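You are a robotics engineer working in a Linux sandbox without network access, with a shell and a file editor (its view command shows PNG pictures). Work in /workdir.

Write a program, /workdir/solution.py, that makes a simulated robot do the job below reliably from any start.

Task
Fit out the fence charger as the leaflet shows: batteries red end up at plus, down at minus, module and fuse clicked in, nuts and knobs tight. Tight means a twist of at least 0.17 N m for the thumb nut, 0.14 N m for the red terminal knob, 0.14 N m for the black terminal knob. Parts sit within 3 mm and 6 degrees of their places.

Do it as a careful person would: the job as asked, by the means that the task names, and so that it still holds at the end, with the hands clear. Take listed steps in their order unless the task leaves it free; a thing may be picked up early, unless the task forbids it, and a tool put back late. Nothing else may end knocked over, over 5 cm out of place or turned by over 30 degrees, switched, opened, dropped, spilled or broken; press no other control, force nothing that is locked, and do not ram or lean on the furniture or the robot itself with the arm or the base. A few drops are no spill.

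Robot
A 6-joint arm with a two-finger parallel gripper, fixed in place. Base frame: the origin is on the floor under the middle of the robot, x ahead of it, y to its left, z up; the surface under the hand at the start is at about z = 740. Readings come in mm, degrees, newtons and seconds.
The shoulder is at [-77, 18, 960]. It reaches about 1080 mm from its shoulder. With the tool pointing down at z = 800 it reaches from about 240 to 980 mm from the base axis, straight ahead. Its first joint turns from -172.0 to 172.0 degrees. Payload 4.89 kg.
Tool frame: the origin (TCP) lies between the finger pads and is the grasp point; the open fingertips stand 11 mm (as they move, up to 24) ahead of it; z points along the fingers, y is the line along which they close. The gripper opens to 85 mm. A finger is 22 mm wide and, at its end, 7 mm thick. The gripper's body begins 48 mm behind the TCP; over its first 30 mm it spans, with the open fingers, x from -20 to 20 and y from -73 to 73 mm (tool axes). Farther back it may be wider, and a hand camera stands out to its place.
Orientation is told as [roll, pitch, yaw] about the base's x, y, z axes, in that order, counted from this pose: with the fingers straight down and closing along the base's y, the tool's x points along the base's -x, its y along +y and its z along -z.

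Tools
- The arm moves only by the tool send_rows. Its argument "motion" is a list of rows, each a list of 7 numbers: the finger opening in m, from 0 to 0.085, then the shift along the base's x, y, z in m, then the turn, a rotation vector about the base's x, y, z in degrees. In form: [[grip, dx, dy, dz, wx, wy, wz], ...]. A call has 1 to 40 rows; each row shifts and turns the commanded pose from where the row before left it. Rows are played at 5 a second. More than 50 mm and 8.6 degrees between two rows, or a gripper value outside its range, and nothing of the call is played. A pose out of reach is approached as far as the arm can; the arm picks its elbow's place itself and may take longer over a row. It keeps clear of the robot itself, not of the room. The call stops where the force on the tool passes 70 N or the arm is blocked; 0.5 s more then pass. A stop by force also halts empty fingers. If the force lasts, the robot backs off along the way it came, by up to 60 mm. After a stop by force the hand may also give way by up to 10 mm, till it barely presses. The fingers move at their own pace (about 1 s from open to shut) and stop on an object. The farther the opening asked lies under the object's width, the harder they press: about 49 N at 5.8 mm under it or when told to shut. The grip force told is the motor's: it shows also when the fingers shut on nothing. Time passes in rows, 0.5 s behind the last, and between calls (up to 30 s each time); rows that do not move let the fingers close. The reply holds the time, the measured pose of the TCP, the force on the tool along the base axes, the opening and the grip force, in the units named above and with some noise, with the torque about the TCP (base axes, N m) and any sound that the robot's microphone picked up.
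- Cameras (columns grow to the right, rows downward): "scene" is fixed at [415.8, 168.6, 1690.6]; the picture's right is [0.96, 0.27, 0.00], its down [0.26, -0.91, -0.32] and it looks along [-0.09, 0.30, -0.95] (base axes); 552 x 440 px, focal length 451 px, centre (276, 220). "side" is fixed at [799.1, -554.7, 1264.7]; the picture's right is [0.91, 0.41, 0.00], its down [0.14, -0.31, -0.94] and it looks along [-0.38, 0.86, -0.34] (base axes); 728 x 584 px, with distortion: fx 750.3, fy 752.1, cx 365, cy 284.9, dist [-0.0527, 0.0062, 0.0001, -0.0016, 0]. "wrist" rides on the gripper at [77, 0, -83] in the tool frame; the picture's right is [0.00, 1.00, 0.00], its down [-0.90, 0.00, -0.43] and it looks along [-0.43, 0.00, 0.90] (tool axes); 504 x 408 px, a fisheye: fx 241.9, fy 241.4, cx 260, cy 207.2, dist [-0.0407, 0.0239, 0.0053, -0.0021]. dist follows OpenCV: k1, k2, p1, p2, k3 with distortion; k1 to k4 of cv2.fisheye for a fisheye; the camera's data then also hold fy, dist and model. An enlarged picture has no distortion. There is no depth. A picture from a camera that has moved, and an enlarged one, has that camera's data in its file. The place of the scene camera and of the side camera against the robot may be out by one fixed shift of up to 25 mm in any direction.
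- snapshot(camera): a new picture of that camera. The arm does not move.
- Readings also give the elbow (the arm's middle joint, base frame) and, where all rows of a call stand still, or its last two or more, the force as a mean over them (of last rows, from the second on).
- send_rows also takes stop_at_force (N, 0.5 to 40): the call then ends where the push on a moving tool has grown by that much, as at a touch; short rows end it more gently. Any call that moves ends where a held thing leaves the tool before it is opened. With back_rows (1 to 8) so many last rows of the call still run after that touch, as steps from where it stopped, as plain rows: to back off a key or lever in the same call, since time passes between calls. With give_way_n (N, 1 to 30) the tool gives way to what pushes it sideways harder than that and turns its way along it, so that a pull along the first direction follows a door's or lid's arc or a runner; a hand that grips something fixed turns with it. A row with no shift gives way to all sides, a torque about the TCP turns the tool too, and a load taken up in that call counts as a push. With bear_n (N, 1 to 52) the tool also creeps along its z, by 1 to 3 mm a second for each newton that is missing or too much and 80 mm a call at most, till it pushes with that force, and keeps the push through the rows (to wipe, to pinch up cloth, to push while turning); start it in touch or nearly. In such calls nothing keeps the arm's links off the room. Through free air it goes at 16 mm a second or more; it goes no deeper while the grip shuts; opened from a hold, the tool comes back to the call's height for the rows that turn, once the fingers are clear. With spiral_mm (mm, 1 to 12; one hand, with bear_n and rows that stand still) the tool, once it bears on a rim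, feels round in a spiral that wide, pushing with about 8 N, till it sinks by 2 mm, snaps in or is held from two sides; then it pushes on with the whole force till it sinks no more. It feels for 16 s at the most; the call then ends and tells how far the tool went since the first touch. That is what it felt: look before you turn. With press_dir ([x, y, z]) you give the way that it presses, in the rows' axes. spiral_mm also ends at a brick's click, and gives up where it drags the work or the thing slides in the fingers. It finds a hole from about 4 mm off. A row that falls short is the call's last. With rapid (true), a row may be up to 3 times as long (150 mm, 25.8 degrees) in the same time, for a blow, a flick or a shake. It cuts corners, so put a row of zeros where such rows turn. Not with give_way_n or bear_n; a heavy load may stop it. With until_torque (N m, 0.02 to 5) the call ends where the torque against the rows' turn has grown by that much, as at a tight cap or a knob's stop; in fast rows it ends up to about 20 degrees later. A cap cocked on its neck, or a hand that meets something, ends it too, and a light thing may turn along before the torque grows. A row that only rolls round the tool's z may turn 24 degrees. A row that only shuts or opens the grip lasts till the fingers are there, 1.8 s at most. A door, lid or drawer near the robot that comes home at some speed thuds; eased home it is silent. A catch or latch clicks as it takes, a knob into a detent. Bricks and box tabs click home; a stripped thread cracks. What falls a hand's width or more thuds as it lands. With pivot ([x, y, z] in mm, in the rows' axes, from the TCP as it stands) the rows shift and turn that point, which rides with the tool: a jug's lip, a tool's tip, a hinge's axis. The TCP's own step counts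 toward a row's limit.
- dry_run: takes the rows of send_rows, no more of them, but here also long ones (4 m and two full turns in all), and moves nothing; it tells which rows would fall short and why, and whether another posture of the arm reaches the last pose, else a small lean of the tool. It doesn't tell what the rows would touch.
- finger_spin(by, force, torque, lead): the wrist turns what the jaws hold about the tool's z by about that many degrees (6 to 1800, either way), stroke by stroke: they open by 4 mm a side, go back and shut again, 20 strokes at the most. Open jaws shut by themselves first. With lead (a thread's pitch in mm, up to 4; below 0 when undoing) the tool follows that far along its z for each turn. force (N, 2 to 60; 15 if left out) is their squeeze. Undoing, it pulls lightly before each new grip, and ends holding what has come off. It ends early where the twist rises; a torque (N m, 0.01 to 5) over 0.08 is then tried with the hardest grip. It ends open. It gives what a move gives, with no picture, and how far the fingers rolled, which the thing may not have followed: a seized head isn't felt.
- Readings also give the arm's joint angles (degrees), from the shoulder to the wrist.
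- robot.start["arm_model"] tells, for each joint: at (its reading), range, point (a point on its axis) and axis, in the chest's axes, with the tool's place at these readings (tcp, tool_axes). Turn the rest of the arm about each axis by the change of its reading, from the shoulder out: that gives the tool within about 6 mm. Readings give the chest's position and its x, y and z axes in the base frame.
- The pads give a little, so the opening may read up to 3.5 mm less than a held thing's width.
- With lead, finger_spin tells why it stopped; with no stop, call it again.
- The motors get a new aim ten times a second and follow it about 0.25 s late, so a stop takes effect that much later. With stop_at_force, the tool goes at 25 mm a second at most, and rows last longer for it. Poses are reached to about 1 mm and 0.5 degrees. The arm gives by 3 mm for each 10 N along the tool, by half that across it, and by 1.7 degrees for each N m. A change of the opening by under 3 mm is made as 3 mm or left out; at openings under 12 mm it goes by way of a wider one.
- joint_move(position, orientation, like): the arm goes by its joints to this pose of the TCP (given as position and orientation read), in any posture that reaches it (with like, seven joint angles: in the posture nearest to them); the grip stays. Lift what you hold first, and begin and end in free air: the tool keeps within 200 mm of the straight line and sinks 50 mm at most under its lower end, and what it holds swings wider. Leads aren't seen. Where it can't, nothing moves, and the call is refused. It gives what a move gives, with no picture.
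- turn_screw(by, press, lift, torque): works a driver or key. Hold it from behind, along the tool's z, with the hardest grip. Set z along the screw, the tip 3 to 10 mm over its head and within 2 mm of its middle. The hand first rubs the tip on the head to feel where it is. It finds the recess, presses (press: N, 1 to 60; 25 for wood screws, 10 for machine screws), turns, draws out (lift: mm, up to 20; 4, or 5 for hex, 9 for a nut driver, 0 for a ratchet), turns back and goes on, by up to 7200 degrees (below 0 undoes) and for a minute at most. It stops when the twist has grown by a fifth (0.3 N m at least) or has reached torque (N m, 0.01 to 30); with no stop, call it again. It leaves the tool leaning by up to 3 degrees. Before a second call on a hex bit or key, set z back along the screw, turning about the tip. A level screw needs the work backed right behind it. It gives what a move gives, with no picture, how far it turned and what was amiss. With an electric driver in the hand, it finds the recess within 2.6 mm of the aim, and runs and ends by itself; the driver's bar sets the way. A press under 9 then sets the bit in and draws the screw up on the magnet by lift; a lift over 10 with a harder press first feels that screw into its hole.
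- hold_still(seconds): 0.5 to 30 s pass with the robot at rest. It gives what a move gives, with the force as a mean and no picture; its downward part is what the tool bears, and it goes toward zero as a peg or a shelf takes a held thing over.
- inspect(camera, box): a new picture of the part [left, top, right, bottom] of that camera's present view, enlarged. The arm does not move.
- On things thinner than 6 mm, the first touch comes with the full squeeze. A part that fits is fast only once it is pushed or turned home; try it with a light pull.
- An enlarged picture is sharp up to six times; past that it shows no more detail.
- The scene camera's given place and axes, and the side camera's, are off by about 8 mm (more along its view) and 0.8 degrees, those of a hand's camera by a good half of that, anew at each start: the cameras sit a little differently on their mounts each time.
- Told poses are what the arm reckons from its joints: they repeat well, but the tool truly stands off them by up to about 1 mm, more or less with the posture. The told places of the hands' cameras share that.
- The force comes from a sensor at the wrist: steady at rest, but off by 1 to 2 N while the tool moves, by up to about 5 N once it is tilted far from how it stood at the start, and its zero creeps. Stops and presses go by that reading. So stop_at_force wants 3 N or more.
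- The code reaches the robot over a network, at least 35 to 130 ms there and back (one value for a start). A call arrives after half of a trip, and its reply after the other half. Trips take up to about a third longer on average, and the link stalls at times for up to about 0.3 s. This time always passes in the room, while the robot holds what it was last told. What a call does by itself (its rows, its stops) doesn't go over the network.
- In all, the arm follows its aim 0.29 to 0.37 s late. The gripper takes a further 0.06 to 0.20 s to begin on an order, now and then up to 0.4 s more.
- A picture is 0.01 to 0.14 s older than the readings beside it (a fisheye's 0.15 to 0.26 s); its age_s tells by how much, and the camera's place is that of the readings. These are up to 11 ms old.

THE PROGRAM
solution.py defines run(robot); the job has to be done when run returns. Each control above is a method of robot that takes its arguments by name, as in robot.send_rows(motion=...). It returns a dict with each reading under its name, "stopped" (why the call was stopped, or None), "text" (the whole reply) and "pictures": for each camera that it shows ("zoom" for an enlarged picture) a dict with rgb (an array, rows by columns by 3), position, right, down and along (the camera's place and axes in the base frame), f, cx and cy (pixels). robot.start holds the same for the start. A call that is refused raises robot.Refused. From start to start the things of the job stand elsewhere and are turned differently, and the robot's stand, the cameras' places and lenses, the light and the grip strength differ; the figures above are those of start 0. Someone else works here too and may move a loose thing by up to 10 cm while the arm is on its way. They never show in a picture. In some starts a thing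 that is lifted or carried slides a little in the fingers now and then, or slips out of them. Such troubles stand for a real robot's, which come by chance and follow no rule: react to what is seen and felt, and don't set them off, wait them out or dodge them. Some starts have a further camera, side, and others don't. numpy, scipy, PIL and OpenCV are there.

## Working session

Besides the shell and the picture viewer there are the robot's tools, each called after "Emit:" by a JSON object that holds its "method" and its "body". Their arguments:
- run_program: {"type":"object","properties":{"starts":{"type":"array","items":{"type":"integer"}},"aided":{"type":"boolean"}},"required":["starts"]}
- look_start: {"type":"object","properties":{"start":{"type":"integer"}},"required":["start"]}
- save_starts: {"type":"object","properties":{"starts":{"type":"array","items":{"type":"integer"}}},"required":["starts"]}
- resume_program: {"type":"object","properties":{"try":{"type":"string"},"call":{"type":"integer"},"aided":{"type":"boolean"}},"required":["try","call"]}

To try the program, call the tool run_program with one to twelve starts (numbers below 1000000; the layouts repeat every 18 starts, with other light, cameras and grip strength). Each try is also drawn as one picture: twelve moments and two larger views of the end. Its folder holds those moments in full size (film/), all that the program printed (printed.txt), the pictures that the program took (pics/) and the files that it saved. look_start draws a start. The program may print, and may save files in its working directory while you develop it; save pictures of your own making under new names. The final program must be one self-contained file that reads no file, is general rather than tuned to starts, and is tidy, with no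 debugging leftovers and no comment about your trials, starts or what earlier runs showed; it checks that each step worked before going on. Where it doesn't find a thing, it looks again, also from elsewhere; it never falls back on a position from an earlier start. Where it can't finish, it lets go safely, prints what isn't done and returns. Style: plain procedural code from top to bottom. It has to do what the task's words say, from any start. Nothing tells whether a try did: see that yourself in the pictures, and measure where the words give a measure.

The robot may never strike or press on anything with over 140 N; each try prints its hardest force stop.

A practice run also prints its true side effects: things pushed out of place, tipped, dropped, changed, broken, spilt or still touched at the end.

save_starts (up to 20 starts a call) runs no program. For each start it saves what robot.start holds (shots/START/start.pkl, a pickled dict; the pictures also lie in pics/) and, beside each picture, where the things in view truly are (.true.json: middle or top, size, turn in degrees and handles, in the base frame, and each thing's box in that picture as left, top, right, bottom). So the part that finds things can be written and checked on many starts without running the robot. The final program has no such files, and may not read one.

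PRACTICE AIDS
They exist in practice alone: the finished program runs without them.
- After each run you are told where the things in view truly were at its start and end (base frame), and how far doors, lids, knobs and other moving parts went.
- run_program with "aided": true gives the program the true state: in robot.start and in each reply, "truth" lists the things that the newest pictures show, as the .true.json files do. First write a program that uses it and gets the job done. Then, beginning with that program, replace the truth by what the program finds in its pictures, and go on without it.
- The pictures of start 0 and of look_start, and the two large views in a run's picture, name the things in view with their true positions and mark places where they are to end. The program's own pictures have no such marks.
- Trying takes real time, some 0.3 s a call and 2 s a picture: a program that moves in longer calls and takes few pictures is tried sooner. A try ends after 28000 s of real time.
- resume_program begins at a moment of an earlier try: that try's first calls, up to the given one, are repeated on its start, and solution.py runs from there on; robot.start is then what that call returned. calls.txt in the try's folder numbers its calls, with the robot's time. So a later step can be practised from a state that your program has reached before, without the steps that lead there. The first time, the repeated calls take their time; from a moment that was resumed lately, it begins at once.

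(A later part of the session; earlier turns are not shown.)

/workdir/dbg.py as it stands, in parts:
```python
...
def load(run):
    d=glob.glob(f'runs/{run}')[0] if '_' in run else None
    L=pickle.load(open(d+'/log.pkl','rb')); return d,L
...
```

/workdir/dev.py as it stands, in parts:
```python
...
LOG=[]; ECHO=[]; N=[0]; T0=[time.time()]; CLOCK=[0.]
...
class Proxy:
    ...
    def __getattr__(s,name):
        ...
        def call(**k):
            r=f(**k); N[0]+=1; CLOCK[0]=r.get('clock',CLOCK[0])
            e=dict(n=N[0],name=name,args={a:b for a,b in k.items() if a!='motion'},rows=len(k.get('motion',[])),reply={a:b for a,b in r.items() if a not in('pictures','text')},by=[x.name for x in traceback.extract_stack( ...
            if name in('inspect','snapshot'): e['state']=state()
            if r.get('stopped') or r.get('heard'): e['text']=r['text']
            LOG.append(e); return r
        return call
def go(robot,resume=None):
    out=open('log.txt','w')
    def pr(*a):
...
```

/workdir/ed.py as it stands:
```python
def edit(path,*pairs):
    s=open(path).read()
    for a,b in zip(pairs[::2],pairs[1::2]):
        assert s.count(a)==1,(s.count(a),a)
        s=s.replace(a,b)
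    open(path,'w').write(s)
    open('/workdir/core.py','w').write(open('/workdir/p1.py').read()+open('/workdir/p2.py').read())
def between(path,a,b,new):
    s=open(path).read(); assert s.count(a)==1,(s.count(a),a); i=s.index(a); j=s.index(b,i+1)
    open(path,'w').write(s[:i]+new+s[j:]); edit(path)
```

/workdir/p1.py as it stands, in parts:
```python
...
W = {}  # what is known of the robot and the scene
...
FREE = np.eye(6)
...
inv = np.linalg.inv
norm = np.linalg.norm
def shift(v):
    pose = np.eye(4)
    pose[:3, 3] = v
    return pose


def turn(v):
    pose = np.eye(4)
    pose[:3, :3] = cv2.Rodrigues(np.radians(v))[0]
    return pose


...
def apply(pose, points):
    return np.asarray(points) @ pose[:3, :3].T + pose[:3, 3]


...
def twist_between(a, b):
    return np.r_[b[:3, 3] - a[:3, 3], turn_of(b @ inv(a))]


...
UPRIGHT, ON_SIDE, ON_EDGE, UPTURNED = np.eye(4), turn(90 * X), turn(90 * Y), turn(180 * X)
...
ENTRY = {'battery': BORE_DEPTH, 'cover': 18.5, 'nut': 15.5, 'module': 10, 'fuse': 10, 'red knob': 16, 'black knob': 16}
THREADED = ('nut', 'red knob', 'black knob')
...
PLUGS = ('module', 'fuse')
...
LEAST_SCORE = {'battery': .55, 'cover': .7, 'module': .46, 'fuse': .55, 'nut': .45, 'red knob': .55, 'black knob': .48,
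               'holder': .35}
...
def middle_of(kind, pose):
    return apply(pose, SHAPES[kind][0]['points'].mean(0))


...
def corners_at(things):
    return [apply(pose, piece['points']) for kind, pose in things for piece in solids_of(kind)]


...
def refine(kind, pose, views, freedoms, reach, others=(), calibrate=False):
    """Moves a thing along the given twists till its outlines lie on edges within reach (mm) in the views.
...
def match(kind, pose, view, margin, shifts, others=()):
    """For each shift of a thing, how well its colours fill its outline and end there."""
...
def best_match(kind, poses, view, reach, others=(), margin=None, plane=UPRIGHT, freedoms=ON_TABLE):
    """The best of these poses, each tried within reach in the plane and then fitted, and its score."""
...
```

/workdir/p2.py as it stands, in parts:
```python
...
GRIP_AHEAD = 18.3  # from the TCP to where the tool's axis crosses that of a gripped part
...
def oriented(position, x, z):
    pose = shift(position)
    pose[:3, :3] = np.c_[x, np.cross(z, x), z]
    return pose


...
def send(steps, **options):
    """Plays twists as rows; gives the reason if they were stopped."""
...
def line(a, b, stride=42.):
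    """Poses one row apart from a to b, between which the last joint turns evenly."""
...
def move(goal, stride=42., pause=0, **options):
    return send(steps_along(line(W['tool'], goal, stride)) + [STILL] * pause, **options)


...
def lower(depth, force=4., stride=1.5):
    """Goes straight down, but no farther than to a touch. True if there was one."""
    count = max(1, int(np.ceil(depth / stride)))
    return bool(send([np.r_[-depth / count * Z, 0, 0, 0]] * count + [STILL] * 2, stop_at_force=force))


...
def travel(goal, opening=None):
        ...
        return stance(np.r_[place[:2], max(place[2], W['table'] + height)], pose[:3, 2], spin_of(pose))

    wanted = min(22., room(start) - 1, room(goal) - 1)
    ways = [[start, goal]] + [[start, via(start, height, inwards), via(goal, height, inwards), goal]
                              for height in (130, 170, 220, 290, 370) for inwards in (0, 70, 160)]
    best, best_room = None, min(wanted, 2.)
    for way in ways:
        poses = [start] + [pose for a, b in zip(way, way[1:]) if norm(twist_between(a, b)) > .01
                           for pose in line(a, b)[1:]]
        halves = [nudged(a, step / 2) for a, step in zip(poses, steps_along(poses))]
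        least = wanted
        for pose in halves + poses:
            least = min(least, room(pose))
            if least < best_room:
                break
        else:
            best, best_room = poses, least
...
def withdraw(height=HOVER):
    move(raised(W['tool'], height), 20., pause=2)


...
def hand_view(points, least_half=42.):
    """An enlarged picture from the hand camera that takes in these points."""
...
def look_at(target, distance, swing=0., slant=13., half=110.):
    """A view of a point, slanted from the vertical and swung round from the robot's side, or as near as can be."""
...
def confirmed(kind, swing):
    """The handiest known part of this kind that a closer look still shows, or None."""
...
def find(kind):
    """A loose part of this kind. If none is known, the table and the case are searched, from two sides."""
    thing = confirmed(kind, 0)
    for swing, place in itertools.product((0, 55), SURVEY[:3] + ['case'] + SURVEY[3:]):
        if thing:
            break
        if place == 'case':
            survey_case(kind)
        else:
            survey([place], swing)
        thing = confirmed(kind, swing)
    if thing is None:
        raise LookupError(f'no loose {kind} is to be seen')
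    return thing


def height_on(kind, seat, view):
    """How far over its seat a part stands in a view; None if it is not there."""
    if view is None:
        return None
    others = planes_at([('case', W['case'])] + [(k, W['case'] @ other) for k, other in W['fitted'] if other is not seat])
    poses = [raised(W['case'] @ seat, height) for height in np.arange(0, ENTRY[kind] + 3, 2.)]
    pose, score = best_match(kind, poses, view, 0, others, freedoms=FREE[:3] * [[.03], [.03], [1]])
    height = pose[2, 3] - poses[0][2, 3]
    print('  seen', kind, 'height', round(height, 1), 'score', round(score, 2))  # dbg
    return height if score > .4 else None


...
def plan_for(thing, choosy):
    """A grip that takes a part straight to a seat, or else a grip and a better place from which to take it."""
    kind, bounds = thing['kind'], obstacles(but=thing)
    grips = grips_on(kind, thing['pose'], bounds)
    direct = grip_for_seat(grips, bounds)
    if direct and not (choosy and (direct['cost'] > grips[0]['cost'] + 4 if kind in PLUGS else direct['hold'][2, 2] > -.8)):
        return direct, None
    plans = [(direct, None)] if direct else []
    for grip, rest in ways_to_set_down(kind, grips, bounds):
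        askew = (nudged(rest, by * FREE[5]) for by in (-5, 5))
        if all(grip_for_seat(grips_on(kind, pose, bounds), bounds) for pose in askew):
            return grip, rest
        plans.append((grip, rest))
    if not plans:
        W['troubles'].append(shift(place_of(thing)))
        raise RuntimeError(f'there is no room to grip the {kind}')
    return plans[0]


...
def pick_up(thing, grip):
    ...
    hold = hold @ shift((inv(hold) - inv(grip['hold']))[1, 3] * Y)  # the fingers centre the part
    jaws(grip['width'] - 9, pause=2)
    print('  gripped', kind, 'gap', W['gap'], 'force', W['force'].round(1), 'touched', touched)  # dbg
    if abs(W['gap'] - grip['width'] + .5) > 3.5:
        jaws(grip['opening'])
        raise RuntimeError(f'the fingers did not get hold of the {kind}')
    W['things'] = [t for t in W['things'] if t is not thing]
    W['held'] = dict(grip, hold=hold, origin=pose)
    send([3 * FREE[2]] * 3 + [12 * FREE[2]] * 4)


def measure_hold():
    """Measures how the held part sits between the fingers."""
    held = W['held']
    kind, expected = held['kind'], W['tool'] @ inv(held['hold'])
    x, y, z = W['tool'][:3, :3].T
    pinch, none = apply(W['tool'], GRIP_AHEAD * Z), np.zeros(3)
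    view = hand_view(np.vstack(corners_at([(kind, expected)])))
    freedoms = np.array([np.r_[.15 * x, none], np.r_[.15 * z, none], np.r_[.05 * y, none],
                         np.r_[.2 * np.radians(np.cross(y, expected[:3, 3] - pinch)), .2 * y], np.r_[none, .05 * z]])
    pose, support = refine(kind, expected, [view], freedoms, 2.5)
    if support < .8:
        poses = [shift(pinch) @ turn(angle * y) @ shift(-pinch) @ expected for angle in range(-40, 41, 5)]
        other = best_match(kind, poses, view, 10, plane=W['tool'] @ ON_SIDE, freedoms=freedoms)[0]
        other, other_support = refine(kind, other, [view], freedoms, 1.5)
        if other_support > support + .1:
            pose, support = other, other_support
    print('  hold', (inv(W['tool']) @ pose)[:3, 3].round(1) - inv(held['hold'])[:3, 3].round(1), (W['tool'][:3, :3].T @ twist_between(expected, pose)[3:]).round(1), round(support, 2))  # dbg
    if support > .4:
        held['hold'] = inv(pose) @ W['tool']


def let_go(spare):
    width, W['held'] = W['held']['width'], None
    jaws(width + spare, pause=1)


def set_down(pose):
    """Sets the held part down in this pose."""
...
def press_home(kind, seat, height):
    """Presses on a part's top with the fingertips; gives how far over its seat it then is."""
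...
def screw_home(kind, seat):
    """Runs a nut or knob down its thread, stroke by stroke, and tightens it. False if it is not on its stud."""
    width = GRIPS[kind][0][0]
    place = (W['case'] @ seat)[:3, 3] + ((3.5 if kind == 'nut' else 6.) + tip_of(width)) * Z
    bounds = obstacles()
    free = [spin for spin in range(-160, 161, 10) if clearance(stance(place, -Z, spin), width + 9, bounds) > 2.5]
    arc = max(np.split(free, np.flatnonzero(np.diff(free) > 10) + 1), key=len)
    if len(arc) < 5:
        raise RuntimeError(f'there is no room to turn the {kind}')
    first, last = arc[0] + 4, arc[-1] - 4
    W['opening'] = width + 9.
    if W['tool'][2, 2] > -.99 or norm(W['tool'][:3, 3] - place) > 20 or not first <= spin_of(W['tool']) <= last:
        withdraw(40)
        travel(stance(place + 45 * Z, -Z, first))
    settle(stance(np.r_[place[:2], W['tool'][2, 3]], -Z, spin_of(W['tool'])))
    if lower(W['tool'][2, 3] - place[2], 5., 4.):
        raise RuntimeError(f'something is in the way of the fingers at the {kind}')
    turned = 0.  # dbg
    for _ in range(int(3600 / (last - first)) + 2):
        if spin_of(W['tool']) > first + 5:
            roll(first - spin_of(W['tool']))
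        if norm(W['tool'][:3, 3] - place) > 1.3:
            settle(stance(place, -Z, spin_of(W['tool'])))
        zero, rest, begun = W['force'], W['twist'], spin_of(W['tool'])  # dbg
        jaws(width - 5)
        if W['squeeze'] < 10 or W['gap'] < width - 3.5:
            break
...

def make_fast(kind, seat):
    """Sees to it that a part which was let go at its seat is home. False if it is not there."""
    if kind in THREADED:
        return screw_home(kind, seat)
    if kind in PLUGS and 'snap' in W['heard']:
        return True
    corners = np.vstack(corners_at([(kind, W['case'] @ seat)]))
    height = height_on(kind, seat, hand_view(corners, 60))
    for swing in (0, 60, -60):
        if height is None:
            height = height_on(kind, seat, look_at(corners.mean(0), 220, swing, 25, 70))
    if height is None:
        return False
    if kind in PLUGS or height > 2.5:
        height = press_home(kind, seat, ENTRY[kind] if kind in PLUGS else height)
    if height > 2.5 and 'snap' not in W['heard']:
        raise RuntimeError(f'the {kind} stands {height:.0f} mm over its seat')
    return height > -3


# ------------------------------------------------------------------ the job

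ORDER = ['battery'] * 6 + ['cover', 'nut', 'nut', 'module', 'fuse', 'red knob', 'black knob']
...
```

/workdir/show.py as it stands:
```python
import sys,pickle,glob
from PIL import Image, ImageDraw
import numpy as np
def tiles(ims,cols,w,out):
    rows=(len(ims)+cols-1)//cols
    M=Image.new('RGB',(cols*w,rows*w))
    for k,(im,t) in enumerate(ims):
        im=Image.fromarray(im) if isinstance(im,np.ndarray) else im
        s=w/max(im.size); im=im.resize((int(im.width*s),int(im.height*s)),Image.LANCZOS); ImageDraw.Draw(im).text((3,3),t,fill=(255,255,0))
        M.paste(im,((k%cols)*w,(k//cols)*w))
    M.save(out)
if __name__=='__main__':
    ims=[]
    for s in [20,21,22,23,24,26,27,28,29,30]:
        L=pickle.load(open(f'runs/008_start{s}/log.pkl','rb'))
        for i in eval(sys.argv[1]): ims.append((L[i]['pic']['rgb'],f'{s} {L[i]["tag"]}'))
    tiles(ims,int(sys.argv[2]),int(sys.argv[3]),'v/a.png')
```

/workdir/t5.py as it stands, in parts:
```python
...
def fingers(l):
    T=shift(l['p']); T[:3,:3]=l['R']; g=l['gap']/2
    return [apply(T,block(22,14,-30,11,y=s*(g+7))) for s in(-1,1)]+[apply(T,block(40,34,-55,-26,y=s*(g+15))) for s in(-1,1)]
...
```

```bash
cd /workdir; cat > t53.py <<'EOF'
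import pickle,numpy as np
np.set_printoptions(suppress=True,precision=1,linewidth=200)
R=pickle.load(open('holds.pkl','rb')); A=np.array([r[3] for r in R]); err=np.hypot(A[...,4],.35*A[...,5])
use=[1,3,5,6]; m=A[:,use,0]+A[:,use,1]-.04*A[:,use,2]-.02*A[:,use,3]; k=np.array(use)[m.argmax(1)]
for r,a,e,kk in zip(R,A,err,k):
    if e[0]>3.8 or e[kk]>3.8: print(r[:3],'exp err',a[0,4:],'chosen',kk,e[[0]+use],'sup',(a[use,0]*100).round(),'m',(a[use,1]*100).round())
EOF
python t53.py; grep -h "  hold" runs/01[03]_start*/log.txt | awk '{print}' | python -c "
import sys,re,numpy as np
n=0
for l in sys.stdin:
    v=[float(x) for x in re.findall(r'-?\d+\.\d*',l.split('hold')[1])]
    if len(v)>=7 and (np.linalg.norm(v[:3])>4 or np.linalg.norm(v[3:6])>7): n+=1
print(n)"
```

```text
('010_start10', 176, 'battery') exp err [4.8 5.1] chosen 3 [5.1 5.1 2.6 2.9 2.8] sup [39. 95. 98. 87.] m [56. 75. 72. 73.]
('010_start10', 225, 'battery') exp err [3.6 4.1] chosen 3 [3.9 4.  2.6 4.5 2.7] sup [49. 98. 80. 98.] m [65. 75. 72. 75.]
('010_start11', 1184, 'module') exp err [ 4.3 -0.7] chosen 3 [4.3 3.4 2.2 2.2 2.2] sup [61. 96. 95. 94.] m [65. 58. 59. 58.]
('010_start15', 89, 'battery') exp err [ 4.1 -6.9] chosen 6 [4.7 4.8 4.5 2.3 2.1] sup [56. 75. 92. 94.] m [48. 74. 74. 75.]
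('010_start15', 370, 'module') exp err [ 4.  -0.7] chosen 6 [ 4.   4.4  9.4 10.8  1.7] sup [40. 50. 81. 96.] m [23. 49. 35. 68.]
('010_start15', 373, 'module') exp err [  3.1 -30.9] chosen 1 [11.2 11.1 11.1  5.5 11.9] sup [71. 67. 63. 47.] m [28. 29. 55. 44.]
('010_start15', 382, 'module') exp err [  2.  -30.9] chosen 5 [11.  11.  11.   1.9 11.4] sup [59. 62. 95. 64.] m [24. 23. 59. 57.]
('010_start9', 314, 'battery') exp err [ 5.8 -3.9] chosen 1 [5.9 6.  6.  6.2 6.1] sup [79. 68. 77. 85.] m [96. 96. 96. 96.]
('013_start38', 367, 'fuse') exp err [ 5.  -7.8] chosen 5 [5.7 5.7 6.4 0.7 2. ] sup [66. 64. 99. 99.] m [50. 49. 96. 96.]
('013_start39', 393, 'fuse') exp err [ 4.7 -0.9] chosen 5 [4.7 5.3 4.8 4.6 3.5] sup [45. 89. 91. 89.] m [24. 72. 73. 75.]
('013_start43', 104, 'battery') exp err [6.2 0.1] chosen 3 [6.2 6.4 0.9 0.5 0.5] sup [37. 78. 79. 77.] m [70. 95. 95. 95.]
('013_start43', 393, 'fuse') exp err [4.5 1.8] chosen 1 [ 4.5  4.6  2.5 17.7  2.3] sup [77. 87. 43. 92.] m [69. 50. 76. 50.]
23
```

```bash
cd /workdir; python - <<'EOF'
from ed import *
between('p2.py','def measure_hold():','def let_go(','''def measure_hold():
    """Measures how the held part sits between the fingers. The farther it has slid, the plainer that must show."""
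    held = W['held']
    kind, expected = held['kind'], W['tool'] @ inv(held['hold'])
    x, y, z = W['tool'][:3, :3].T
    pinch, none = apply(W['tool'], GRIP_AHEAD * Z), np.zeros(3)
    view = hand_view(np.vstack(corners_at([(kind, expected)])))
    freedoms = np.array([np.r_[.15 * x, none], np.r_[.15 * z, none], np.r_[.05 * y, none],
                         np.r_[.2 * np.radians(np.cross(y, expected[:3, 3] - pinch)), .2 * y], np.r_[none, .05 * z]])
    fits = [refine(kind, expected, [view], freedoms * [[.3], [.15], [1], [.05], [.3]], 1.5),
            refine(kind, expected, [view], freedoms, 2.5)]
    for angles in ([0], range(-40, 41, 5)):
        poses = [shift(pinch) @ turn(angle * y) @ shift(-pinch) @ expected for angle in angles]
        pose = best_match(kind, poses, view, 12, margin=1.8, plane=W['tool'] @ ON_SIDE, freedoms=freedoms)[0]
        fits.append(refine(kind, pose, [view], freedoms, 1.5))

    def merit(pose, support):
        slide, tilt = middle_of(kind, pose) - middle_of(kind, expected), twist_between(expected, pose)[3:]
        return support + match(kind, pose, view, 1.8, none[None])[0] - .04 * norm(slide) - .02 * norm(tilt)

    pose, support = max(fits, key=lambda fit: merit(*fit))
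    print('  hold', (inv(W['tool']) @ pose)[:3, 3].round(1) - inv(held['hold'])[:3, 3].round(1), (W['tool'][:3, :3].T @ twist_between(expected, pose)[3:]).round(1), round(support, 2), [k for k, f in enumerate(fits) if f[0] is pose])  # dbg
    if support > .4:
        held['hold'] = inv(pose) @ W['tool']


''')
between('p2.py','def make_fast(','# ------------------------------------------------------------------ the job','''def height_seen(kind, seat):
    """How far over its seat a part stands; looked at from more sides unless it is plainly home. None if it is gone."""
    corners = np.vstack(corners_at([(kind, W['case'] @ seat)]))
    heights = [height_on(kind, seat, hand_view(corners, 60))]
    for swing in (0, 60, -60):
        if heights[-1] is None or (heights[-1] > 2.5 and kind in THREADED):
            heights.append(height_on(kind, seat, look_at(corners.mean(0), 220, swing, 25, 70)))
    return min((height for height in heights if height is not None), default=None)


def make_fast(kind, seat):
    """Sees to it that a part which was let go at its seat is home. False if it is not there."""
    if kind in PLUGS and 'snap' in W['heard']:
        return True
    tight = kind in THREADED and screw_home(kind, seat)
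    height = height_seen(kind, seat)
    if height is None:
        return tight
    if kind in PLUGS or (height > 2.5 and kind not in THREADED):
        height = press_home(kind, seat, ENTRY[kind] if kind in PLUGS else height)
    if height > 2.5 and 'snap' not in W['heard']:
        raise RuntimeError(f'the {kind} stands {height:.0f} mm over its seat')
    if kind in THREADED and not tight:
        raise RuntimeError(f'the {kind} is not tight')
    return height > -3


''')
edit('p2.py',
"    pose[:3, :3] = np.c_[x, np.cross(z, x), z]\n","    pose[:3, :3] = np.c_[x / norm(x), np.cross(z, x) / norm(x), z]\n",
"""    if lower(W['tool'][2, 3] - place[2], 5., 4.):
        raise RuntimeError(f'something is in the way of the fingers at the {kind}')
""","""    if lower(W['tool'][2, 3] - place[2], 5., 4.):
        withdraw()
        return False
""",
"False if it is not on its stud.","False if that fails.",
"    return height if score > .4 else None","    return height if score > (LEAST_SCORE[kind] if kind in THREADED else .4) else None",
"    send([3 * FREE[2]] * 3 + [12 * FREE[2]] * 4)\n",
"""    if send([3 * FREE[2]] * 3, stop_at_force=25.):
        move(tool, pause=1)
        let_go(grip['opening'] - grip['width'])
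        raise RuntimeError(f'the {kind} is held fast')
    send([12 * FREE[2]] * 4)
""",
"for pose in line(a, b)[1:]]","for pose in line(a, b, 24. if W['held'] else 42.)[1:]]",
"""    thing = confirmed(kind, 0)
    for swing, place""","""    thing = confirmed(kind, (0, 40, -40)[len(W['troubles']) % 3])
    for swing, place""",
"""    if direct and not (choosy and (direct['cost'] > grips[0]['cost'] + 4 if kind in PLUGS else direct['hold'][2, 2] > -.8)):
        return direct, None
""","""    poor = direct and (direct['cost'] > grips[0]['cost'] + 4 if kind in PLUGS else direct['hold'][2, 2] > -.8)
    if direct and not (poor and choosy):
        return direct, None
""")
edit('dev.py',"""            r=f(**k); N[0]+=1""","""            by=[x.name for x in traceback.extract_stack()[-5:-1]]
            if name=='send_rows' and W.get('held') and 'travel' in by and CHAOS.get(W['held']['kind']) and len(k['motion'])>4:
                CHAOS[W['held']['kind']]-=1; m=[list(x) for x in k['motion']]; i=int(RNG.integers(0,len(m)-2)); g=m[0][0]
                m=m[:i+4]
                for x in m[i:]: x[0]=min(.085,W['held']['width']/1000+.01)
                f(motion=m); N[0]+=1; k=dict(motion=[[g,0,0,0,0,0,0]]*3); core.print('CHAOS drop',W['held']['kind'],i,len(m))
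            r=f(**k); N[0]+=1""","LOG=[];","CHAOS={}; RNG=np.random.default_rng(); LOG=[];")
EOF
cat > solution.py <<'EOF'
import sys; sys.path.insert(0,'/workdir')
import dev, core
def run(robot):
    core.ORDER[:]=['cover','nut','module','fuse','red knob','black knob']
    dev.CHAOS.update({'nut':1,'module':1,'fuse':1,'red knob':1,'black knob':1})
    dev.go(robot)
EOF
python sim.py 2>&1 | cut -c1-330
```

```text
009_start0 3s module: lean 35 spin 62 c2.2 > lean 55 spin -10 c0.0; fuse: lean 0 spin 65 c0.3 > lean 0 spin 84 c0.4;
010_start1 3s module: lean 0 spin 2 c0.0 > lean 0 spin -54 c0.3; (fuse moved: lean 0 spin -115 to [127. 585.] lean 0 spin -14) fuse: lean 45 spin -15 c0.1 > lean 45 spin -146 c7.0;
010_start2 3s module: lean 0 spin -4 c0.0 > lean 0 spin 6 c0.0; (fuse moved: lean 0 spin 73 to [279. 695.] lean 0 spin 22) fuse: lean 70 spin 13 c0.6 > lean 20 spin 9 c8.9;
010_start3 3s module: lean 0 spin -10 c0.4 > lean 0 spin -9 c0.0; (fuse moved: lean 0 spin 114 to [343. 674.] lean 0 spin 6) fuse: lean 70 spin 3 c0.1 > lean 20 spin -4 c9.5;
010_start4 3s (battery moved: lean 0 spin -65 to [135. 548.] lean 0 spin -105) (module moved: lean 0 spin -100 to [149. 592.] lean 0 spin -44) module: lean 35 spin 128 c0.8 > lean 55 spin -3 c0.0; fuse: lean 0 spin 79 c0.4 > lean 0 spin -89 c0.4;
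010_start5 3s (battery moved: lean 0 spin 29 to [405. 458.] lean 0 spin -14) (module moved: lean 0 spin -108 to [400. 475.] lean 0 spin -44) module: lean 35 spin 127 c0.8 > lean 55 spin 5 c0.2; fuse: lean 35 spin 123 c0.8 > lean 55 spin 0 c5.8;
010_start6 2s module: lean 45 spin 145 c2.4 > lean 45 spin -13 c0.1; (fuse moved: lean 0 spin -59 to [591. 260.] lean 0 spin 5) fuse: lean 70 spin 3 c0.2 > lean 20 spin -6 c9.5;
010_start7 4s (battery moved: lean 0 spin -67 to [224. 559.] lean 0 spin -104) module: lean 35 spin 96 c4.0 > lean 55 spin 2 c0.1; (fuse moved: lean 0 spin 73 to [226. 566.] lean 0 spin -104) (fuse moved: lean 35 spin -16 to [349. 738.] lean 35 spin 44) fuse: lean 70 spin -152 c2.0 > lean 20 spin 7 c9.8;
010_start8 2s module: lean 0 spin -6 c0.0 > lean 0 spin 23 c0.1; fuse: lean 35 spin 143 c0.7 > lean 55 spin 16 c6.2;
010_start9 3s (module moved: lean 0 spin 93 to [351. 517.] lean 0 spin -44) module: lean 35 spin 127 c0.8 > lean 55 spin -11 c0.1; (fuse moved: lean 35 spin -5 to [445. 648.] lean 35 spin -51) fuse: lean 70 spin 145 c1.3 > lean 20 spin -10 c9.8;
010_start10 2s module: lean 0 spin -11 c0.1 > lean 0 spin 20 c0.1; fuse: lean 55 spin 133 c0.8 > lean 35 spin 16 c6.0;
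010_start11 2s module: lean 35 spin -148 c1.1 > lean 55 spin -13 c0.1; fuse: lean 0 spin 77 c0.4 > lean 0 spin 78 c0.4;
010_start15 3s (module moved: lean 0 spin -10 to [134. 575.] lean 0 spin 46) module: lean 35 spin 126 c0.8 > lean 55 spin -10 c0.0; (fuse moved: lean 0 spin -61 to [277. 637.] lean 0 spin 4) fuse: lean 70 spin 2 c0.1 > lean 20 spin -5 c9.6;
```

Emit:
{"method": "run_program", "body": {"starts": [14,7,2,5,9,17], "aided": true}}

```text
start 14: the program ran to its end; ended at 440 s after 249 calls; force stops 0; side effects: none; picture: runs/015_start14/film.png
truly, at the start (base frame, mm): fence charger case middle [336.0, 711.0, 785.0], turned -38.0 degrees; battery middle [79.0, 890.0, 762.0], turned -45.0 degrees; battery middle [117.0, 849.0, 762.0], turned -45.0 degrees; battery middle [157.0, 809.0, 762.0], turned -45.0 degrees; battery middle [144.0, 955.0, 762.0], turned -45.0 degrees; battery middle [183.0, 915.0, 762.0], turned -45.0 degrees; battery middle [222.0, 874.0, 762.0], turned -45.0 degrees; battery cover middle [708.0, 533.0, 761.0], turned 74.0 degrees; thumb nut middle [147.0, 577.0, 747.0], turned -135.0 degrees; thumb nut middle [199.0, 567.0, 747.0], turned 113.0 degrees; red terminal knob middle [239.0, 501.0, 751.0], turned 78.0 degrees; black terminal knob middle [296.0, 528.0, 751.0], turned 79.0 degrees; pulse module middle [530.0, 566.0, 770.0], turned -45.0 degrees; blade fuse middle [348.0, 397.0, 744.0], turned 12.0 degrees
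truly, at the end (base frame, mm): fence charger case middle [336.0, 711.0, 785.0], turned -38.0 degrees; battery middle [79.0, 890.0, 762.0], turned -45.0 degrees; battery middle [117.0, 849.0, 762.0], turned -45.0 degrees; battery middle [157.0, 809.0, 762.0], turned -45.0 degrees; battery middle [144.0, 955.0, 762.0], turned -45.0 degrees; battery middle [183.0, 915.0, 762.0], turned -45.0 degrees; battery middle [222.0, 874.0, 762.0], turned -45.0 degrees; battery cover middle [289.0, 748.0, 809.0], turned 142.0 degrees; thumb nut middle [348.0, 701.0, 821.0], turned -170.0 degrees; thumb nut middle [219.0, 547.0, 747.0], turned -128.0 degrees; red terminal knob middle [239.0, 501.0, 751.0], turned 78.0 degrees; black terminal knob middle [296.0, 528.0, 751.0], turned 79.0 degrees; pulse module middle [456.0, 566.0, 763.0], turned -46.0 degrees; blade fuse middle [348.0, 397.0, 744.0], turned 12.0 degrees; leaflet middle [429.0, 935.0, 873.0], turned -41.0 degrees
60 108s Trying again: the nut slipped out of the fingers.
74 130s Trying again: the nut slipped out of the fingers.
155 282s Trying again: the module slipped out of the fingers.
185 328s Trying again: the module slipped out of the fingers.
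246 433s Stopped: the module could not be fitted.
249 440s Not done: module, fuse, red knob, black knob
calls 249 clock 439.5 real 329 cpu 32

start 7: the program ran to its end; ended at 1177 s after 648 calls; force stops 0; side effects: none; picture: runs/015_start7/film.png
truly, at the start (base frame, mm): fence charger case middle [394.0, 712.0, 785.0], turned -46.0 degrees; battery middle [114.0, 854.0, 762.0], turned -45.0 degrees; battery middle [153.0, 814.0, 762.0], turned -45.0 degrees; battery middle [192.0, 774.0, 762.0], turned -45.0 degrees; battery middle [179.0, 919.0, 762.0], turned -45.0 degrees; battery middle [219.0, 880.0, 762.0], turned -45.0 degrees; battery middle [257.0, 839.0, 762.0], turned -45.0 degrees; battery cover middle [583.0, 291.0, 761.0], turned 127.0 degrees; thumb nut middle [279.0, 614.0, 747.0], turned 122.0 degrees; thumb nut middle [223.0, 659.0, 747.0], turned 115.0 degrees; red terminal knob middle [349.0, 527.0, 751.0], turned 179.0 degrees; black terminal knob middle [400.0, 431.0, 751.0], turned -96.0 degrees; pulse module middle [663.0, 624.0, 755.0], turned 21.0 degrees; blade fuse middle [577.0, 445.0, 744.0], turned 139.0 degrees
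truly, at the end (base frame, mm): fence charger case middle [394.0, 711.0, 785.0], turned -46.0 degrees; battery middle [114.0, 854.0, 762.0], turned -45.0 degrees; battery middle [153.0, 814.0, 762.0], turned -45.0 degrees; battery middle [192.0, 774.0, 762.0], turned -45.0 degrees; battery middle [179.0, 919.0, 762.0], turned -45.0 degrees; battery middle [219.0, 880.0, 762.0], turned -45.0 degrees; battery middle [257.0, 839.0, 762.0], turned -45.0 degrees; battery cover middle [353.0, 753.0, 809.0], turned -46.0 degrees; thumb nut middle [300.0, 628.0, 747.0], turned 107.0 degrees; thumb nut middle [300.0, 808.0, 821.0], turned 100.0 degrees; red terminal knob middle [413.0, 637.0, 799.0], turned -37.0 degrees; black terminal knob middle [452.0, 597.0, 799.0], turned -141.0 degrees; pulse module middle [499.0, 649.0, 802.0], turned -46.0 degrees; blade fuse middle [460.0, 688.0, 794.0], turned 134.0 degrees; leaflet middle [513.0, 929.0, 873.0], turned -35.0 degrees
57 104s Trying again: the nut slipped out of the fingers.
135 252s Trying again: the module slipped out of the fingers.
189 337s Trying again: the fuse slipped out of the fingers.
274 481s Trying again: the red knob slipped out of the fingers.
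648 1177s Done: the fence charger is fitted out.
calls 648 clock 1177.1 real 1051 cpu 41

start 2: the program ran to its end; ended at 360 s after 211 calls; force stops 0; side effects: none; picture: runs/015_start2/film.png
truly, at the start (base frame, mm): fence charger case middle [325.0, 657.0, 785.0], turned -49.0 degrees; battery middle [79.0, 890.0, 762.0], turned -45.0 degrees; battery middle [117.0, 849.0, 762.0], turned -45.0 degrees; battery middle [157.0, 809.0, 762.0], turned -45.0 degrees; battery middle [144.0, 955.0, 762.0], turned -45.0 degrees; battery middle [184.0, 915.0, 762.0], turned -45.0 degrees; battery middle [222.0, 874.0, 762.0], turned -45.0 degrees; battery cover middle [570.0, 415.0, 761.0], turned -120.0 degrees; thumb nut middle [127.0, 691.0, 747.0], turned -65.0 degrees; thumb nut middle [215.0, 484.0, 747.0], turned -95.0 degrees; red terminal knob middle [214.0, 567.0, 751.0], turned 139.0 degrees; black terminal knob middle [304.0, 492.0, 751.0], turned -48.0 degrees; pulse module middle [530.0, 566.0, 770.0], turned -45.0 degrees; blade fuse middle [431.0, 482.0, 744.0], turned -123.0 degrees; tree spindle middle [739.0, 244.0, 854.0], turned -45.0 degrees
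truly, at the end (base frame, mm): fence charger case middle [325.0, 657.0, 785.0], turned -49.0 degrees; battery middle [79.0, 890.0, 762.0], turned -45.0 degrees; battery middle [117.0, 849.0, 762.0], turned -45.0 degrees; battery middle [157.0, 809.0, 762.0], turned -45.0 degrees; battery middle [144.0, 955.0, 762.0], turned -45.0 degrees; battery middle [184.0, 915.0, 762.0], turned -45.0 degrees; battery middle [222.0, 874.0, 762.0], turned -45.0 degrees; battery cover middle [286.0, 702.0, 809.0], turned -49.0 degrees; thumb nut middle [236.0, 760.0, 821.0], turned -84.0 degrees; thumb nut middle [244.0, 524.0, 747.0], turned -112.0 degrees; red terminal knob middle [214.0, 567.0, 751.0], turned 139.0 degrees; black terminal knob middle [304.0, 492.0, 751.0], turned -48.0 degrees; pulse module middle [608.0, 609.0, 762.0], turned 131.0 degrees; blade fuse middle [431.0, 482.0, 744.0], turned -123.0 degrees; leaflet middle [610.0, 768.0, 873.0], turned -45.0 degrees
65 114s Trying again: the nut slipped out of the fingers.
170 294s Trying again: the module slipped out of the fingers.
185 318s Trying again: there is no room to grip the module.
189 324s Trying again: there is no room to grip the module.
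209 356s Stopped: the module could not be fitted.
211 360s Not done: module, fuse, red knob, black knob
calls 211 clock 359.9 real 296 cpu 22

start 5: the program ran to its end; ended at 551 s after 350 calls; force stops 0; side effects: none; picture: runs/015_start5/film.png
truly, at the start (base frame, mm): fence charger case middle [588.0, 258.0, 785.0], turned 108.0 degrees; battery middle [535.0, 573.0, 762.0], turned -90.0 degrees; battery middle [533.0, 517.0, 762.0], turned -90.0 degrees; battery middle [533.0, 461.0, 762.0], turned -90.0 degrees; battery middle [627.0, 573.0, 762.0], turned -90.0 degrees; battery middle [627.0, 517.0, 762.0], turned -90.0 degrees; battery middle [625.0, 461.0, 762.0], turned -90.0 degrees; battery cover middle [455.0, -177.0, 761.0], turned -46.0 degrees; thumb nut middle [449.0, 327.0, 747.0], turned -140.0 degrees; thumb nut middle [398.0, 304.0, 747.0], turned 91.0 degrees; red terminal knob middle [392.0, 212.0, 751.0], turned 24.0 degrees; black terminal knob middle [453.0, 23.0, 751.0], turned 129.0 degrees; pulse module middle [671.0, -57.0, 755.0], turned 180.0 degrees; blade fuse middle [556.0, -42.0, 744.0], turned -66.0 degrees
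truly, at the end (base frame, mm): fence charger case middle [589.0, 258.0, 785.0], turned 108.0 degrees; battery middle [535.0, 573.0, 762.0], turned -90.0 degrees; battery middle [533.0, 517.0, 762.0], turned -90.0 degrees; battery middle [533.0, 461.0, 762.0], turned -90.0 degrees; battery middle [627.0, 573.0, 762.0], turned -90.0 degrees; battery middle [627.0, 517.0, 762.0], turned -90.0 degrees; battery middle [625.0, 461.0, 762.0], turned -90.0 degrees; battery cover middle [607.0, 201.0, 809.0], turned -72.0 degrees; thumb nut middle [584.0, 273.0, 821.0], turned -163.0 degrees; thumb nut middle [583.0, 149.0, 826.0], turned -171.0 degrees; red terminal knob middle [392.0, 212.0, 751.0], turned 24.0 degrees; black terminal knob middle [453.0, 23.0, 751.0], turned 129.0 degrees; pulse module middle [520.0, 353.0, 812.0], turned -71.0 degrees; blade fuse middle [556.0, -42.0, 744.0], turned -66.0 degrees; leaflet middle [869.0, 146.0, 873.0], turned -87.0 degrees
64 107s Trying again: the nut slipped out of the fingers.
154 273s Trying again: the module slipped out of the fingers.
214 363s Trying again: the module stands 10 mm over its seat.
237 395s Trying again: the module stands 11 mm over its seat.
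348 549s Stopped: the module could not be fitted.
350 551s Not done: module, fuse, red knob, black knob
calls 350 clock 550.6 real 525 cpu 20

start 9: the program ran to its end; ended at 438 s after 260 calls; force stops 0; side effects: none; picture: runs/015_start9/film.png
truly, at the start (base frame, mm): fence charger case middle [513.0, 612.0, 785.0], turned -41.0 degrees; battery middle [220.0, 819.0, 762.0], turned -45.0 degrees; battery middle [259.0, 778.0, 762.0], turned -45.0 degrees; battery middle [298.0, 739.0, 762.0], turned -45.0 degrees; battery middle [285.0, 884.0, 762.0], turned -45.0 degrees; battery middle [325.0, 844.0, 762.0], turned -45.0 degrees; battery middle [363.0, 804.0, 762.0], turned -45.0 degrees; battery cover middle [748.0, 306.0, 761.0], turned 157.0 degrees; thumb nut middle [467.0, 510.0, 747.0], turned -50.0 degrees; thumb nut middle [315.0, 550.0, 747.0], turned 21.0 degrees; red terminal knob middle [447.0, 420.0, 751.0], turned -111.0 degrees; black terminal knob middle [487.0, 456.0, 751.0], turned -86.0 degrees; pulse module middle [674.0, 614.0, 755.0], turned -146.0 degrees; blade fuse middle [789.0, 540.0, 744.0], turned -56.0 degrees
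truly, at the end (base frame, mm): fence charger case middle [512.0, 612.0, 785.0], turned -41.0 degrees; battery middle [220.0, 819.0, 762.0], turned -45.0 degrees; battery middle [259.0, 778.0, 762.0], turned -45.0 degrees; battery middle [298.0, 739.0, 762.0], turned -45.0 degrees; battery middle [285.0, 884.0, 762.0], turned -45.0 degrees; battery middle [325.0, 844.0, 762.0], turned -45.0 degrees; battery middle [363.0, 804.0, 762.0], turned -45.0 degrees; battery cover middle [467.0, 650.0, 809.0], turned -41.0 degrees; thumb nut middle [524.0, 601.0, 821.0], turned -60.0 degrees; thumb nut middle [320.0, 560.0, 747.0], turned 31.0 degrees; red terminal knob middle [447.0, 420.0, 751.0], turned -111.0 degrees; black terminal knob middle [487.0, 456.0, 751.0], turned -86.0 degrees; pulse module middle [622.0, 560.0, 802.0], turned 139.0 degrees; blade fuse middle [604.0, 530.0, 792.0], turned 78.0 degrees; leaflet middle [667.0, 859.0, 873.0], turned -39.0 degrees
77 125s Trying again: the nut slipped out of the fingers.
150 266s Trying again: the module is no longer where it was.
167 299s Trying again: the module slipped out of the fingers.
222 387s Trying again: the fuse slipped out of the fingers.
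258 435s Stopped: the fuse could not be fitted.
260 438s Not done: fuse, red knob, black knob
calls 260 clock 437.8 real 369 cpu 27

start 17: the program ran to its end; ended at 449 s after 310 calls; force stops 0; side effects: none; picture: runs/015_start17/film.png
truly, at the start (base frame, mm): fence charger case middle [628.0, 121.0, 785.0], turned -89.0 degrees; battery middle [535.0, 473.0, 762.0], turned -90.0 degrees; battery middle [533.0, 417.0, 762.0], turned -90.0 degrees; battery middle [533.0, 361.0, 762.0], turned -90.0 degrees; battery middle [627.0, 473.0, 762.0], turned -90.0 degrees; battery middle [627.0, 417.0, 762.0], turned -90.0 degrees; battery middle [625.0, 361.0, 762.0], turned -90.0 degrees; battery cover middle [695.0, -210.0, 761.0], turned 15.0 degrees; thumb nut middle [477.0, 312.0, 747.0], turned -88.0 degrees; thumb nut middle [404.0, 212.0, 747.0], turned -164.0 degrees; red terminal knob middle [403.0, 145.0, 751.0], turned -73.0 degrees; black terminal knob middle [502.0, 92.0, 751.0], turned 22.0 degrees; pulse module middle [625.0, -75.0, 770.0], turned -90.0 degrees; blade fuse middle [565.0, -75.0, 762.0], turned -90.0 degrees; pillar middle [690.0, -415.0, 834.0], turned -90.0 degrees
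truly, at the end (base frame, mm): fence charger case middle [628.0, 121.0, 785.0], turned -89.0 degrees; battery middle [535.0, 473.0, 762.0], turned -90.0 degrees; battery middle [533.0, 417.0, 762.0], turned -90.0 degrees; battery middle [533.0, 361.0, 762.0], turned -90.0 degrees; battery middle [627.0, 473.0, 762.0], turned -90.0 degrees; battery middle [627.0, 417.0, 762.0], turned -90.0 degrees; battery middle [625.0, 361.0, 762.0], turned -90.0 degrees; battery cover middle [627.0, 181.0, 809.0], turned 91.0 degrees; thumb nut middle [637.0, 251.0, 825.0], turned 101.0 degrees; thumb nut middle [508.0, 175.0, 747.0], turned -30.0 degrees; red terminal knob middle [403.0, 145.0, 751.0], turned -73.0 degrees; black terminal knob middle [502.0, 92.0, 751.0], turned 22.0 degrees; pulse module middle [625.0, -75.0, 770.0], turned -90.0 degrees; blade fuse middle [565.0, -75.0, 762.0], turned -90.0 degrees; leaflet middle [847.0, 160.0, 873.0], turned -99.0 degrees
57 102s Trying again: the nut slipped out of the fingers.
69 122s Trying again: the fingers did not get hold of the nut.
76 132s Trying again: the nut lies another way than it seemed.
180 269s Trying again: the nut does not go onto its seat.
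308 444s Stopped: the nut could not be fitted.
310 449s Not done: nut, module, fuse, red knob, black knob
calls 310 clock 449.2 real 398 cpu 27
```

```bash
cd /workdir; f(){ echo "=== $1"; awk -v a=$2 -v b=$3 '$1>=a && $1<=b' runs/015_start$1/log.txt | grep -vE "tighten|stroke|push|  case \[" | cut -c1-120; }; f 14 50 80; f 14 148 215; f 2 165 190; f 5 150 240; f 9 215 235; f 17 50 110; grep -h "seen.*height" runs/015_start*/log.txt | grep -E "nut|knob" | cut -d' ' -f5- | tr '\n' ';' | cut -c1-1500
```

```text
=== 14
50 90s nut at [145. 578. 750.] 0.89 grip 24 40 0.0 lean 0 rest False
52 93s   close look [-0.2  0.4  0.   0.   0.  -0.9] 0.87
56 101s   gripped nut gap 22.3 force [0.2 0.2 1.4] touched False
59 104s CHAOS drop nut 5 9
60 108s Trying again: the nut slipped out of the fingers.
65 114s nut at [198. 569. 750.] 0.86 grip 24 40 0.0 lean 0 rest False
67 118s   close look [ 0.3  0.1  0.   0.   0.  -0.5] 0.88
71 126s   gripped nut gap 24.1 force [0.5 0.5 1.8] touched False
74 130s Trying again: the nut slipped out of the fingers.
79 136s nut at [188. 695. 750.] 0.91 grip 24 40 0.0 lean 0 rest False
=== 14
153 279s   gripped module gap 43.9 force [0.4 0.6 0.7] touched False
155 282s Trying again: the module slipped out of the fingers.
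170 306s module at [483. 510. 776.] 0.52 grip 44 60 0.1 lean 0 rest False
172 309s   close look [-1.2  0.   0.   0.   0.   1.7] 0.36
181 322s   gripped module gap 43.9 force [0.3 0.7 1.6] touched False
184 325s CHAOS drop module 1 5
185 328s Trying again: the module slipped out of the fingers.
194 344s module at [475. 548. 756.] 0.62 grip 44 60 3.1 lean 0 rest True
196 346s   close look [ 2.8  2.3  0.  -0.  -0.  -7.8] 0.31
196 346s Trying again: the module is no longer where it was.
201 354s module at [468. 546. 763.] 0.56 grip 30 46 3.2 lean 55 rest False
203 358s   close look [ 1.   9.7  0.  -0.   0.  -0.3] 0.42
205 361s Trying again: something is in the way of the fingers at the module.
210 368s module at [476. 547. 756.] 0.58 grip 44 60 3.8 lean 0 rest True
212 374s   close look [ -7.3 -10.6   0.   -0.    0.   -2. ] 0.32
212 374s Trying again: the module is no longer where it was.
=== 2
166 288s   gripped module gap 44.0 force [-0.4  0.2  0.7] touched False
169 291s CHAOS drop module 1 5
170 294s Trying again: the module slipped out of the fingers.
185 318s Trying again: there is no room to grip the module.
189 324s Trying again: there is no room to grip the module.
=== 5
150 263s   gripped module gap 44.0 force [-0.3  0.3  0.2] touched False
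153 265s CHAOS drop module 22 26
154 273s Trying again: the module slipped out of the fingers.
163 288s module at [459. 382. 761.] 0.69 grip 30 46 2.2 lean 45 rest False
165 292s   close look [-0.5  0.6  0.   0.   0.  -0.4] 0.79
169 299s   gripped module gap 30.0 force [-0.6  1.9  0.7] touched False
174 306s   hold [1.1 0.1 2.6] [-0.   3.4 -0. ] 1.0 [1]
176 311s   try 0 in by 9.4 True force [ 0.1 -0.1 -0.3] off [0.1 0.9] 
194 334s   seen module height 8.1 score 0.53
214 363s   pressed module 9.7 
214 363s Trying again: the module stands 10 mm over its seat.
217 366s   seen module height -11.4 score 0.64
237 395s   pressed module 10.6 
237 395s Trying again: the module stands 11 mm over its seat.
240 398s   seen module height -11.6 score 0.81
=== 9
218 379s   gripped fuse gap 28.8 force [ 1.7 -1.5  1. ] touched False
221 382s CHAOS drop fuse 12 16
222 387s Trying again: the fuse slipped out of the fingers.
234 406s Trying again: there is no room to grip the fuse.
=== 17
53 95s   gripped nut gap 24.4 force [-0.5 -0.   1. ] touched False
56 98s CHAOS drop nut 3 7
57 102s Trying again: the nut slipped out of the fingers.
62 108s nut at [477. 312. 750.] 0.87 grip 24 40 0.0 lean 0 rest False
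64 112s   close look [0.4 0.4 0.  0.  0.  3.5] 0.86
68 120s   gripped nut gap 15.2 force [-0.3  0.6  0.1] touched False
69 122s Trying again: the fingers did not get hold of the nut.
74 129s nut at [507. 174. 750.] 0.87 grip 24 40 0.0 lean 0 rest False
76 132s   close look [-0.8 -0.2  0.   0.   0.   3. ] 0.74
76 132s Trying again: the nut lies another way than it seemed.
81 139s nut at [425. 331. 750.] 0.89 grip 24 40 0.0 lean 0 rest False
83 142s   close look [0.4 0.4 0.  0.  0.  1.1] 0.87
87 150s   gripped nut gap 22.9 force [ 0.1 -0.2  1.1] touched False
96 163s   hold [-0.1 -0.3  0.3] [ 0.   0.1 -0. ] 0.96 [0]
100 169s   try 0 in by 0.2 False force [ 0.  -0.4 -0.2] off [-0.   0.3] 
102 170s   hold [-0.4 -0.3  0. ] [-0.  0. -0.] 0.95 [0]
106 176s   try 1 in by 0.3 False force [ 0.5 -0.3  0.7] off [ 0.1 -0.5] 
109 180s   try 2 in by 0.4 False force [-0.3 -0.7  0.8] off [0.1 0.1] 
seen nut height 0.8 score 0.92;seen nut height 2.0 score 0.0;seen nut height 18.3 score 0.24;seen nut height 17.1 score 0.16;seen nut height 19.3 score 0.21;seen nut height -0.3 score 0.9;seen nut height -0.4 score 0.91;seen nut height 0.6 score 0.89;seen red knob height -0.2 score 0.74;seen black knob height 15.1 score 0.66;seen black knob height 13.1 score 0.61;seen black knob height 12.1 score 0.3;seen black knob height 13.9 score 0.63;seen black knob height -1.1 score 0.16;seen black knob height -9.3 score 0.36;seen black knob height -9.8 score 0.35;seen black knob height -10.2 score 0.41;seen black knob height -0.5 score 0.58;seen nut height 0.3 score 0.9;
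```

```bash
cd /workdir; cat > calls.py <<'EOF'
from dbg import *
d,L=load(sys.argv[1]); a,b=int(sys.argv[2]),int(sys.argv[3]); name=sys.argv[4] if len(sys.argv)>4 else None
for e in L:
    if a<=e['n']<=b and 'reply' in e:
        r=e['reply']; ts=[(t['centre'],t['yaw'],t['tilt']) for t in r.get('truth') or [] if name and name in t['name']]
        print(e['n'],e['by'][-3:-1],e['rows'],r.get('position'),r.get('wrist_force'),r.get('finger_gap'),(r.get('stopped') or '')[8:50],r.get('heard') or '',ts if e['name']=='inspect' else '')
EOF
python calls.py 015_start14 71 76 nut | cut -c1-220; python calls.py 015_start14 152 158 module| cut -c1-220; python dbg.py 470 015_start14:170,172,196,203 015_start2:185 015_start5:163,194 015_start9:234 || true
```

```text
71 ['pick_up', 'jaws'] 3 [198.1, 569.5, 767.6] [0.4, 0.5, 3.0] 24.1   
72 ['fetch', 'pick_up'] 3 [198.0, 569.3, 776.2] [0.1, 0.5, -0.4] 24.1   
73 ['fetch', 'pick_up'] 4 [197.8, 569.5, 824.2] [0.2, 0.7, -0.8] 24.1   
74 ['line_up', 'travel'] 11 [253.9, 619.4, 853.2] [0.4, 0.4, 0.3] 13.0 in row 4: the held thing left the tool; th  
75 ['withdraw', 'move'] 5 [254.1, 619.4, 908.4] [0.4, 0.9, 0.2] 15.8   
76 ['look_at', 'travel'] 7 [329.4, 704.7, 1076.3] [0.5, 0.4, 0.0] 85.3   
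152 ['pick_up', 'lower'] 6 [530.7, 568.2, 801.3] [0.5, 0.6, 0.3] 60.5   
153 ['pick_up', 'jaws'] 3 [530.6, 568.1, 801.7] [0.2, 0.6, 1.0] 43.9   
154 ['fetch', 'pick_up'] 3 [530.6, 568.0, 809.9] [0.1, 0.4, -0.4] 43.9   
155 ['fetch', 'pick_up'] 4 [530.2, 567.7, 857.9] [0.5, 0.7, 0.2] 34.9 in row 4: the held thing left the tool; th  
156 ['withdraw', 'move'] 5 [530.3, 567.5, 913.1] [0.3, 0.8, 0.3] 34.9   
157 ['look_at', 'travel'] 9 [330.8, 706.3, 1076.0] [0.4, 0.3, 0.2] 85.3   
158 ['refind_case', 'look_at'] 0 None None None   [([486.0, 513.0, 771.0], -23.0, 90)]
```

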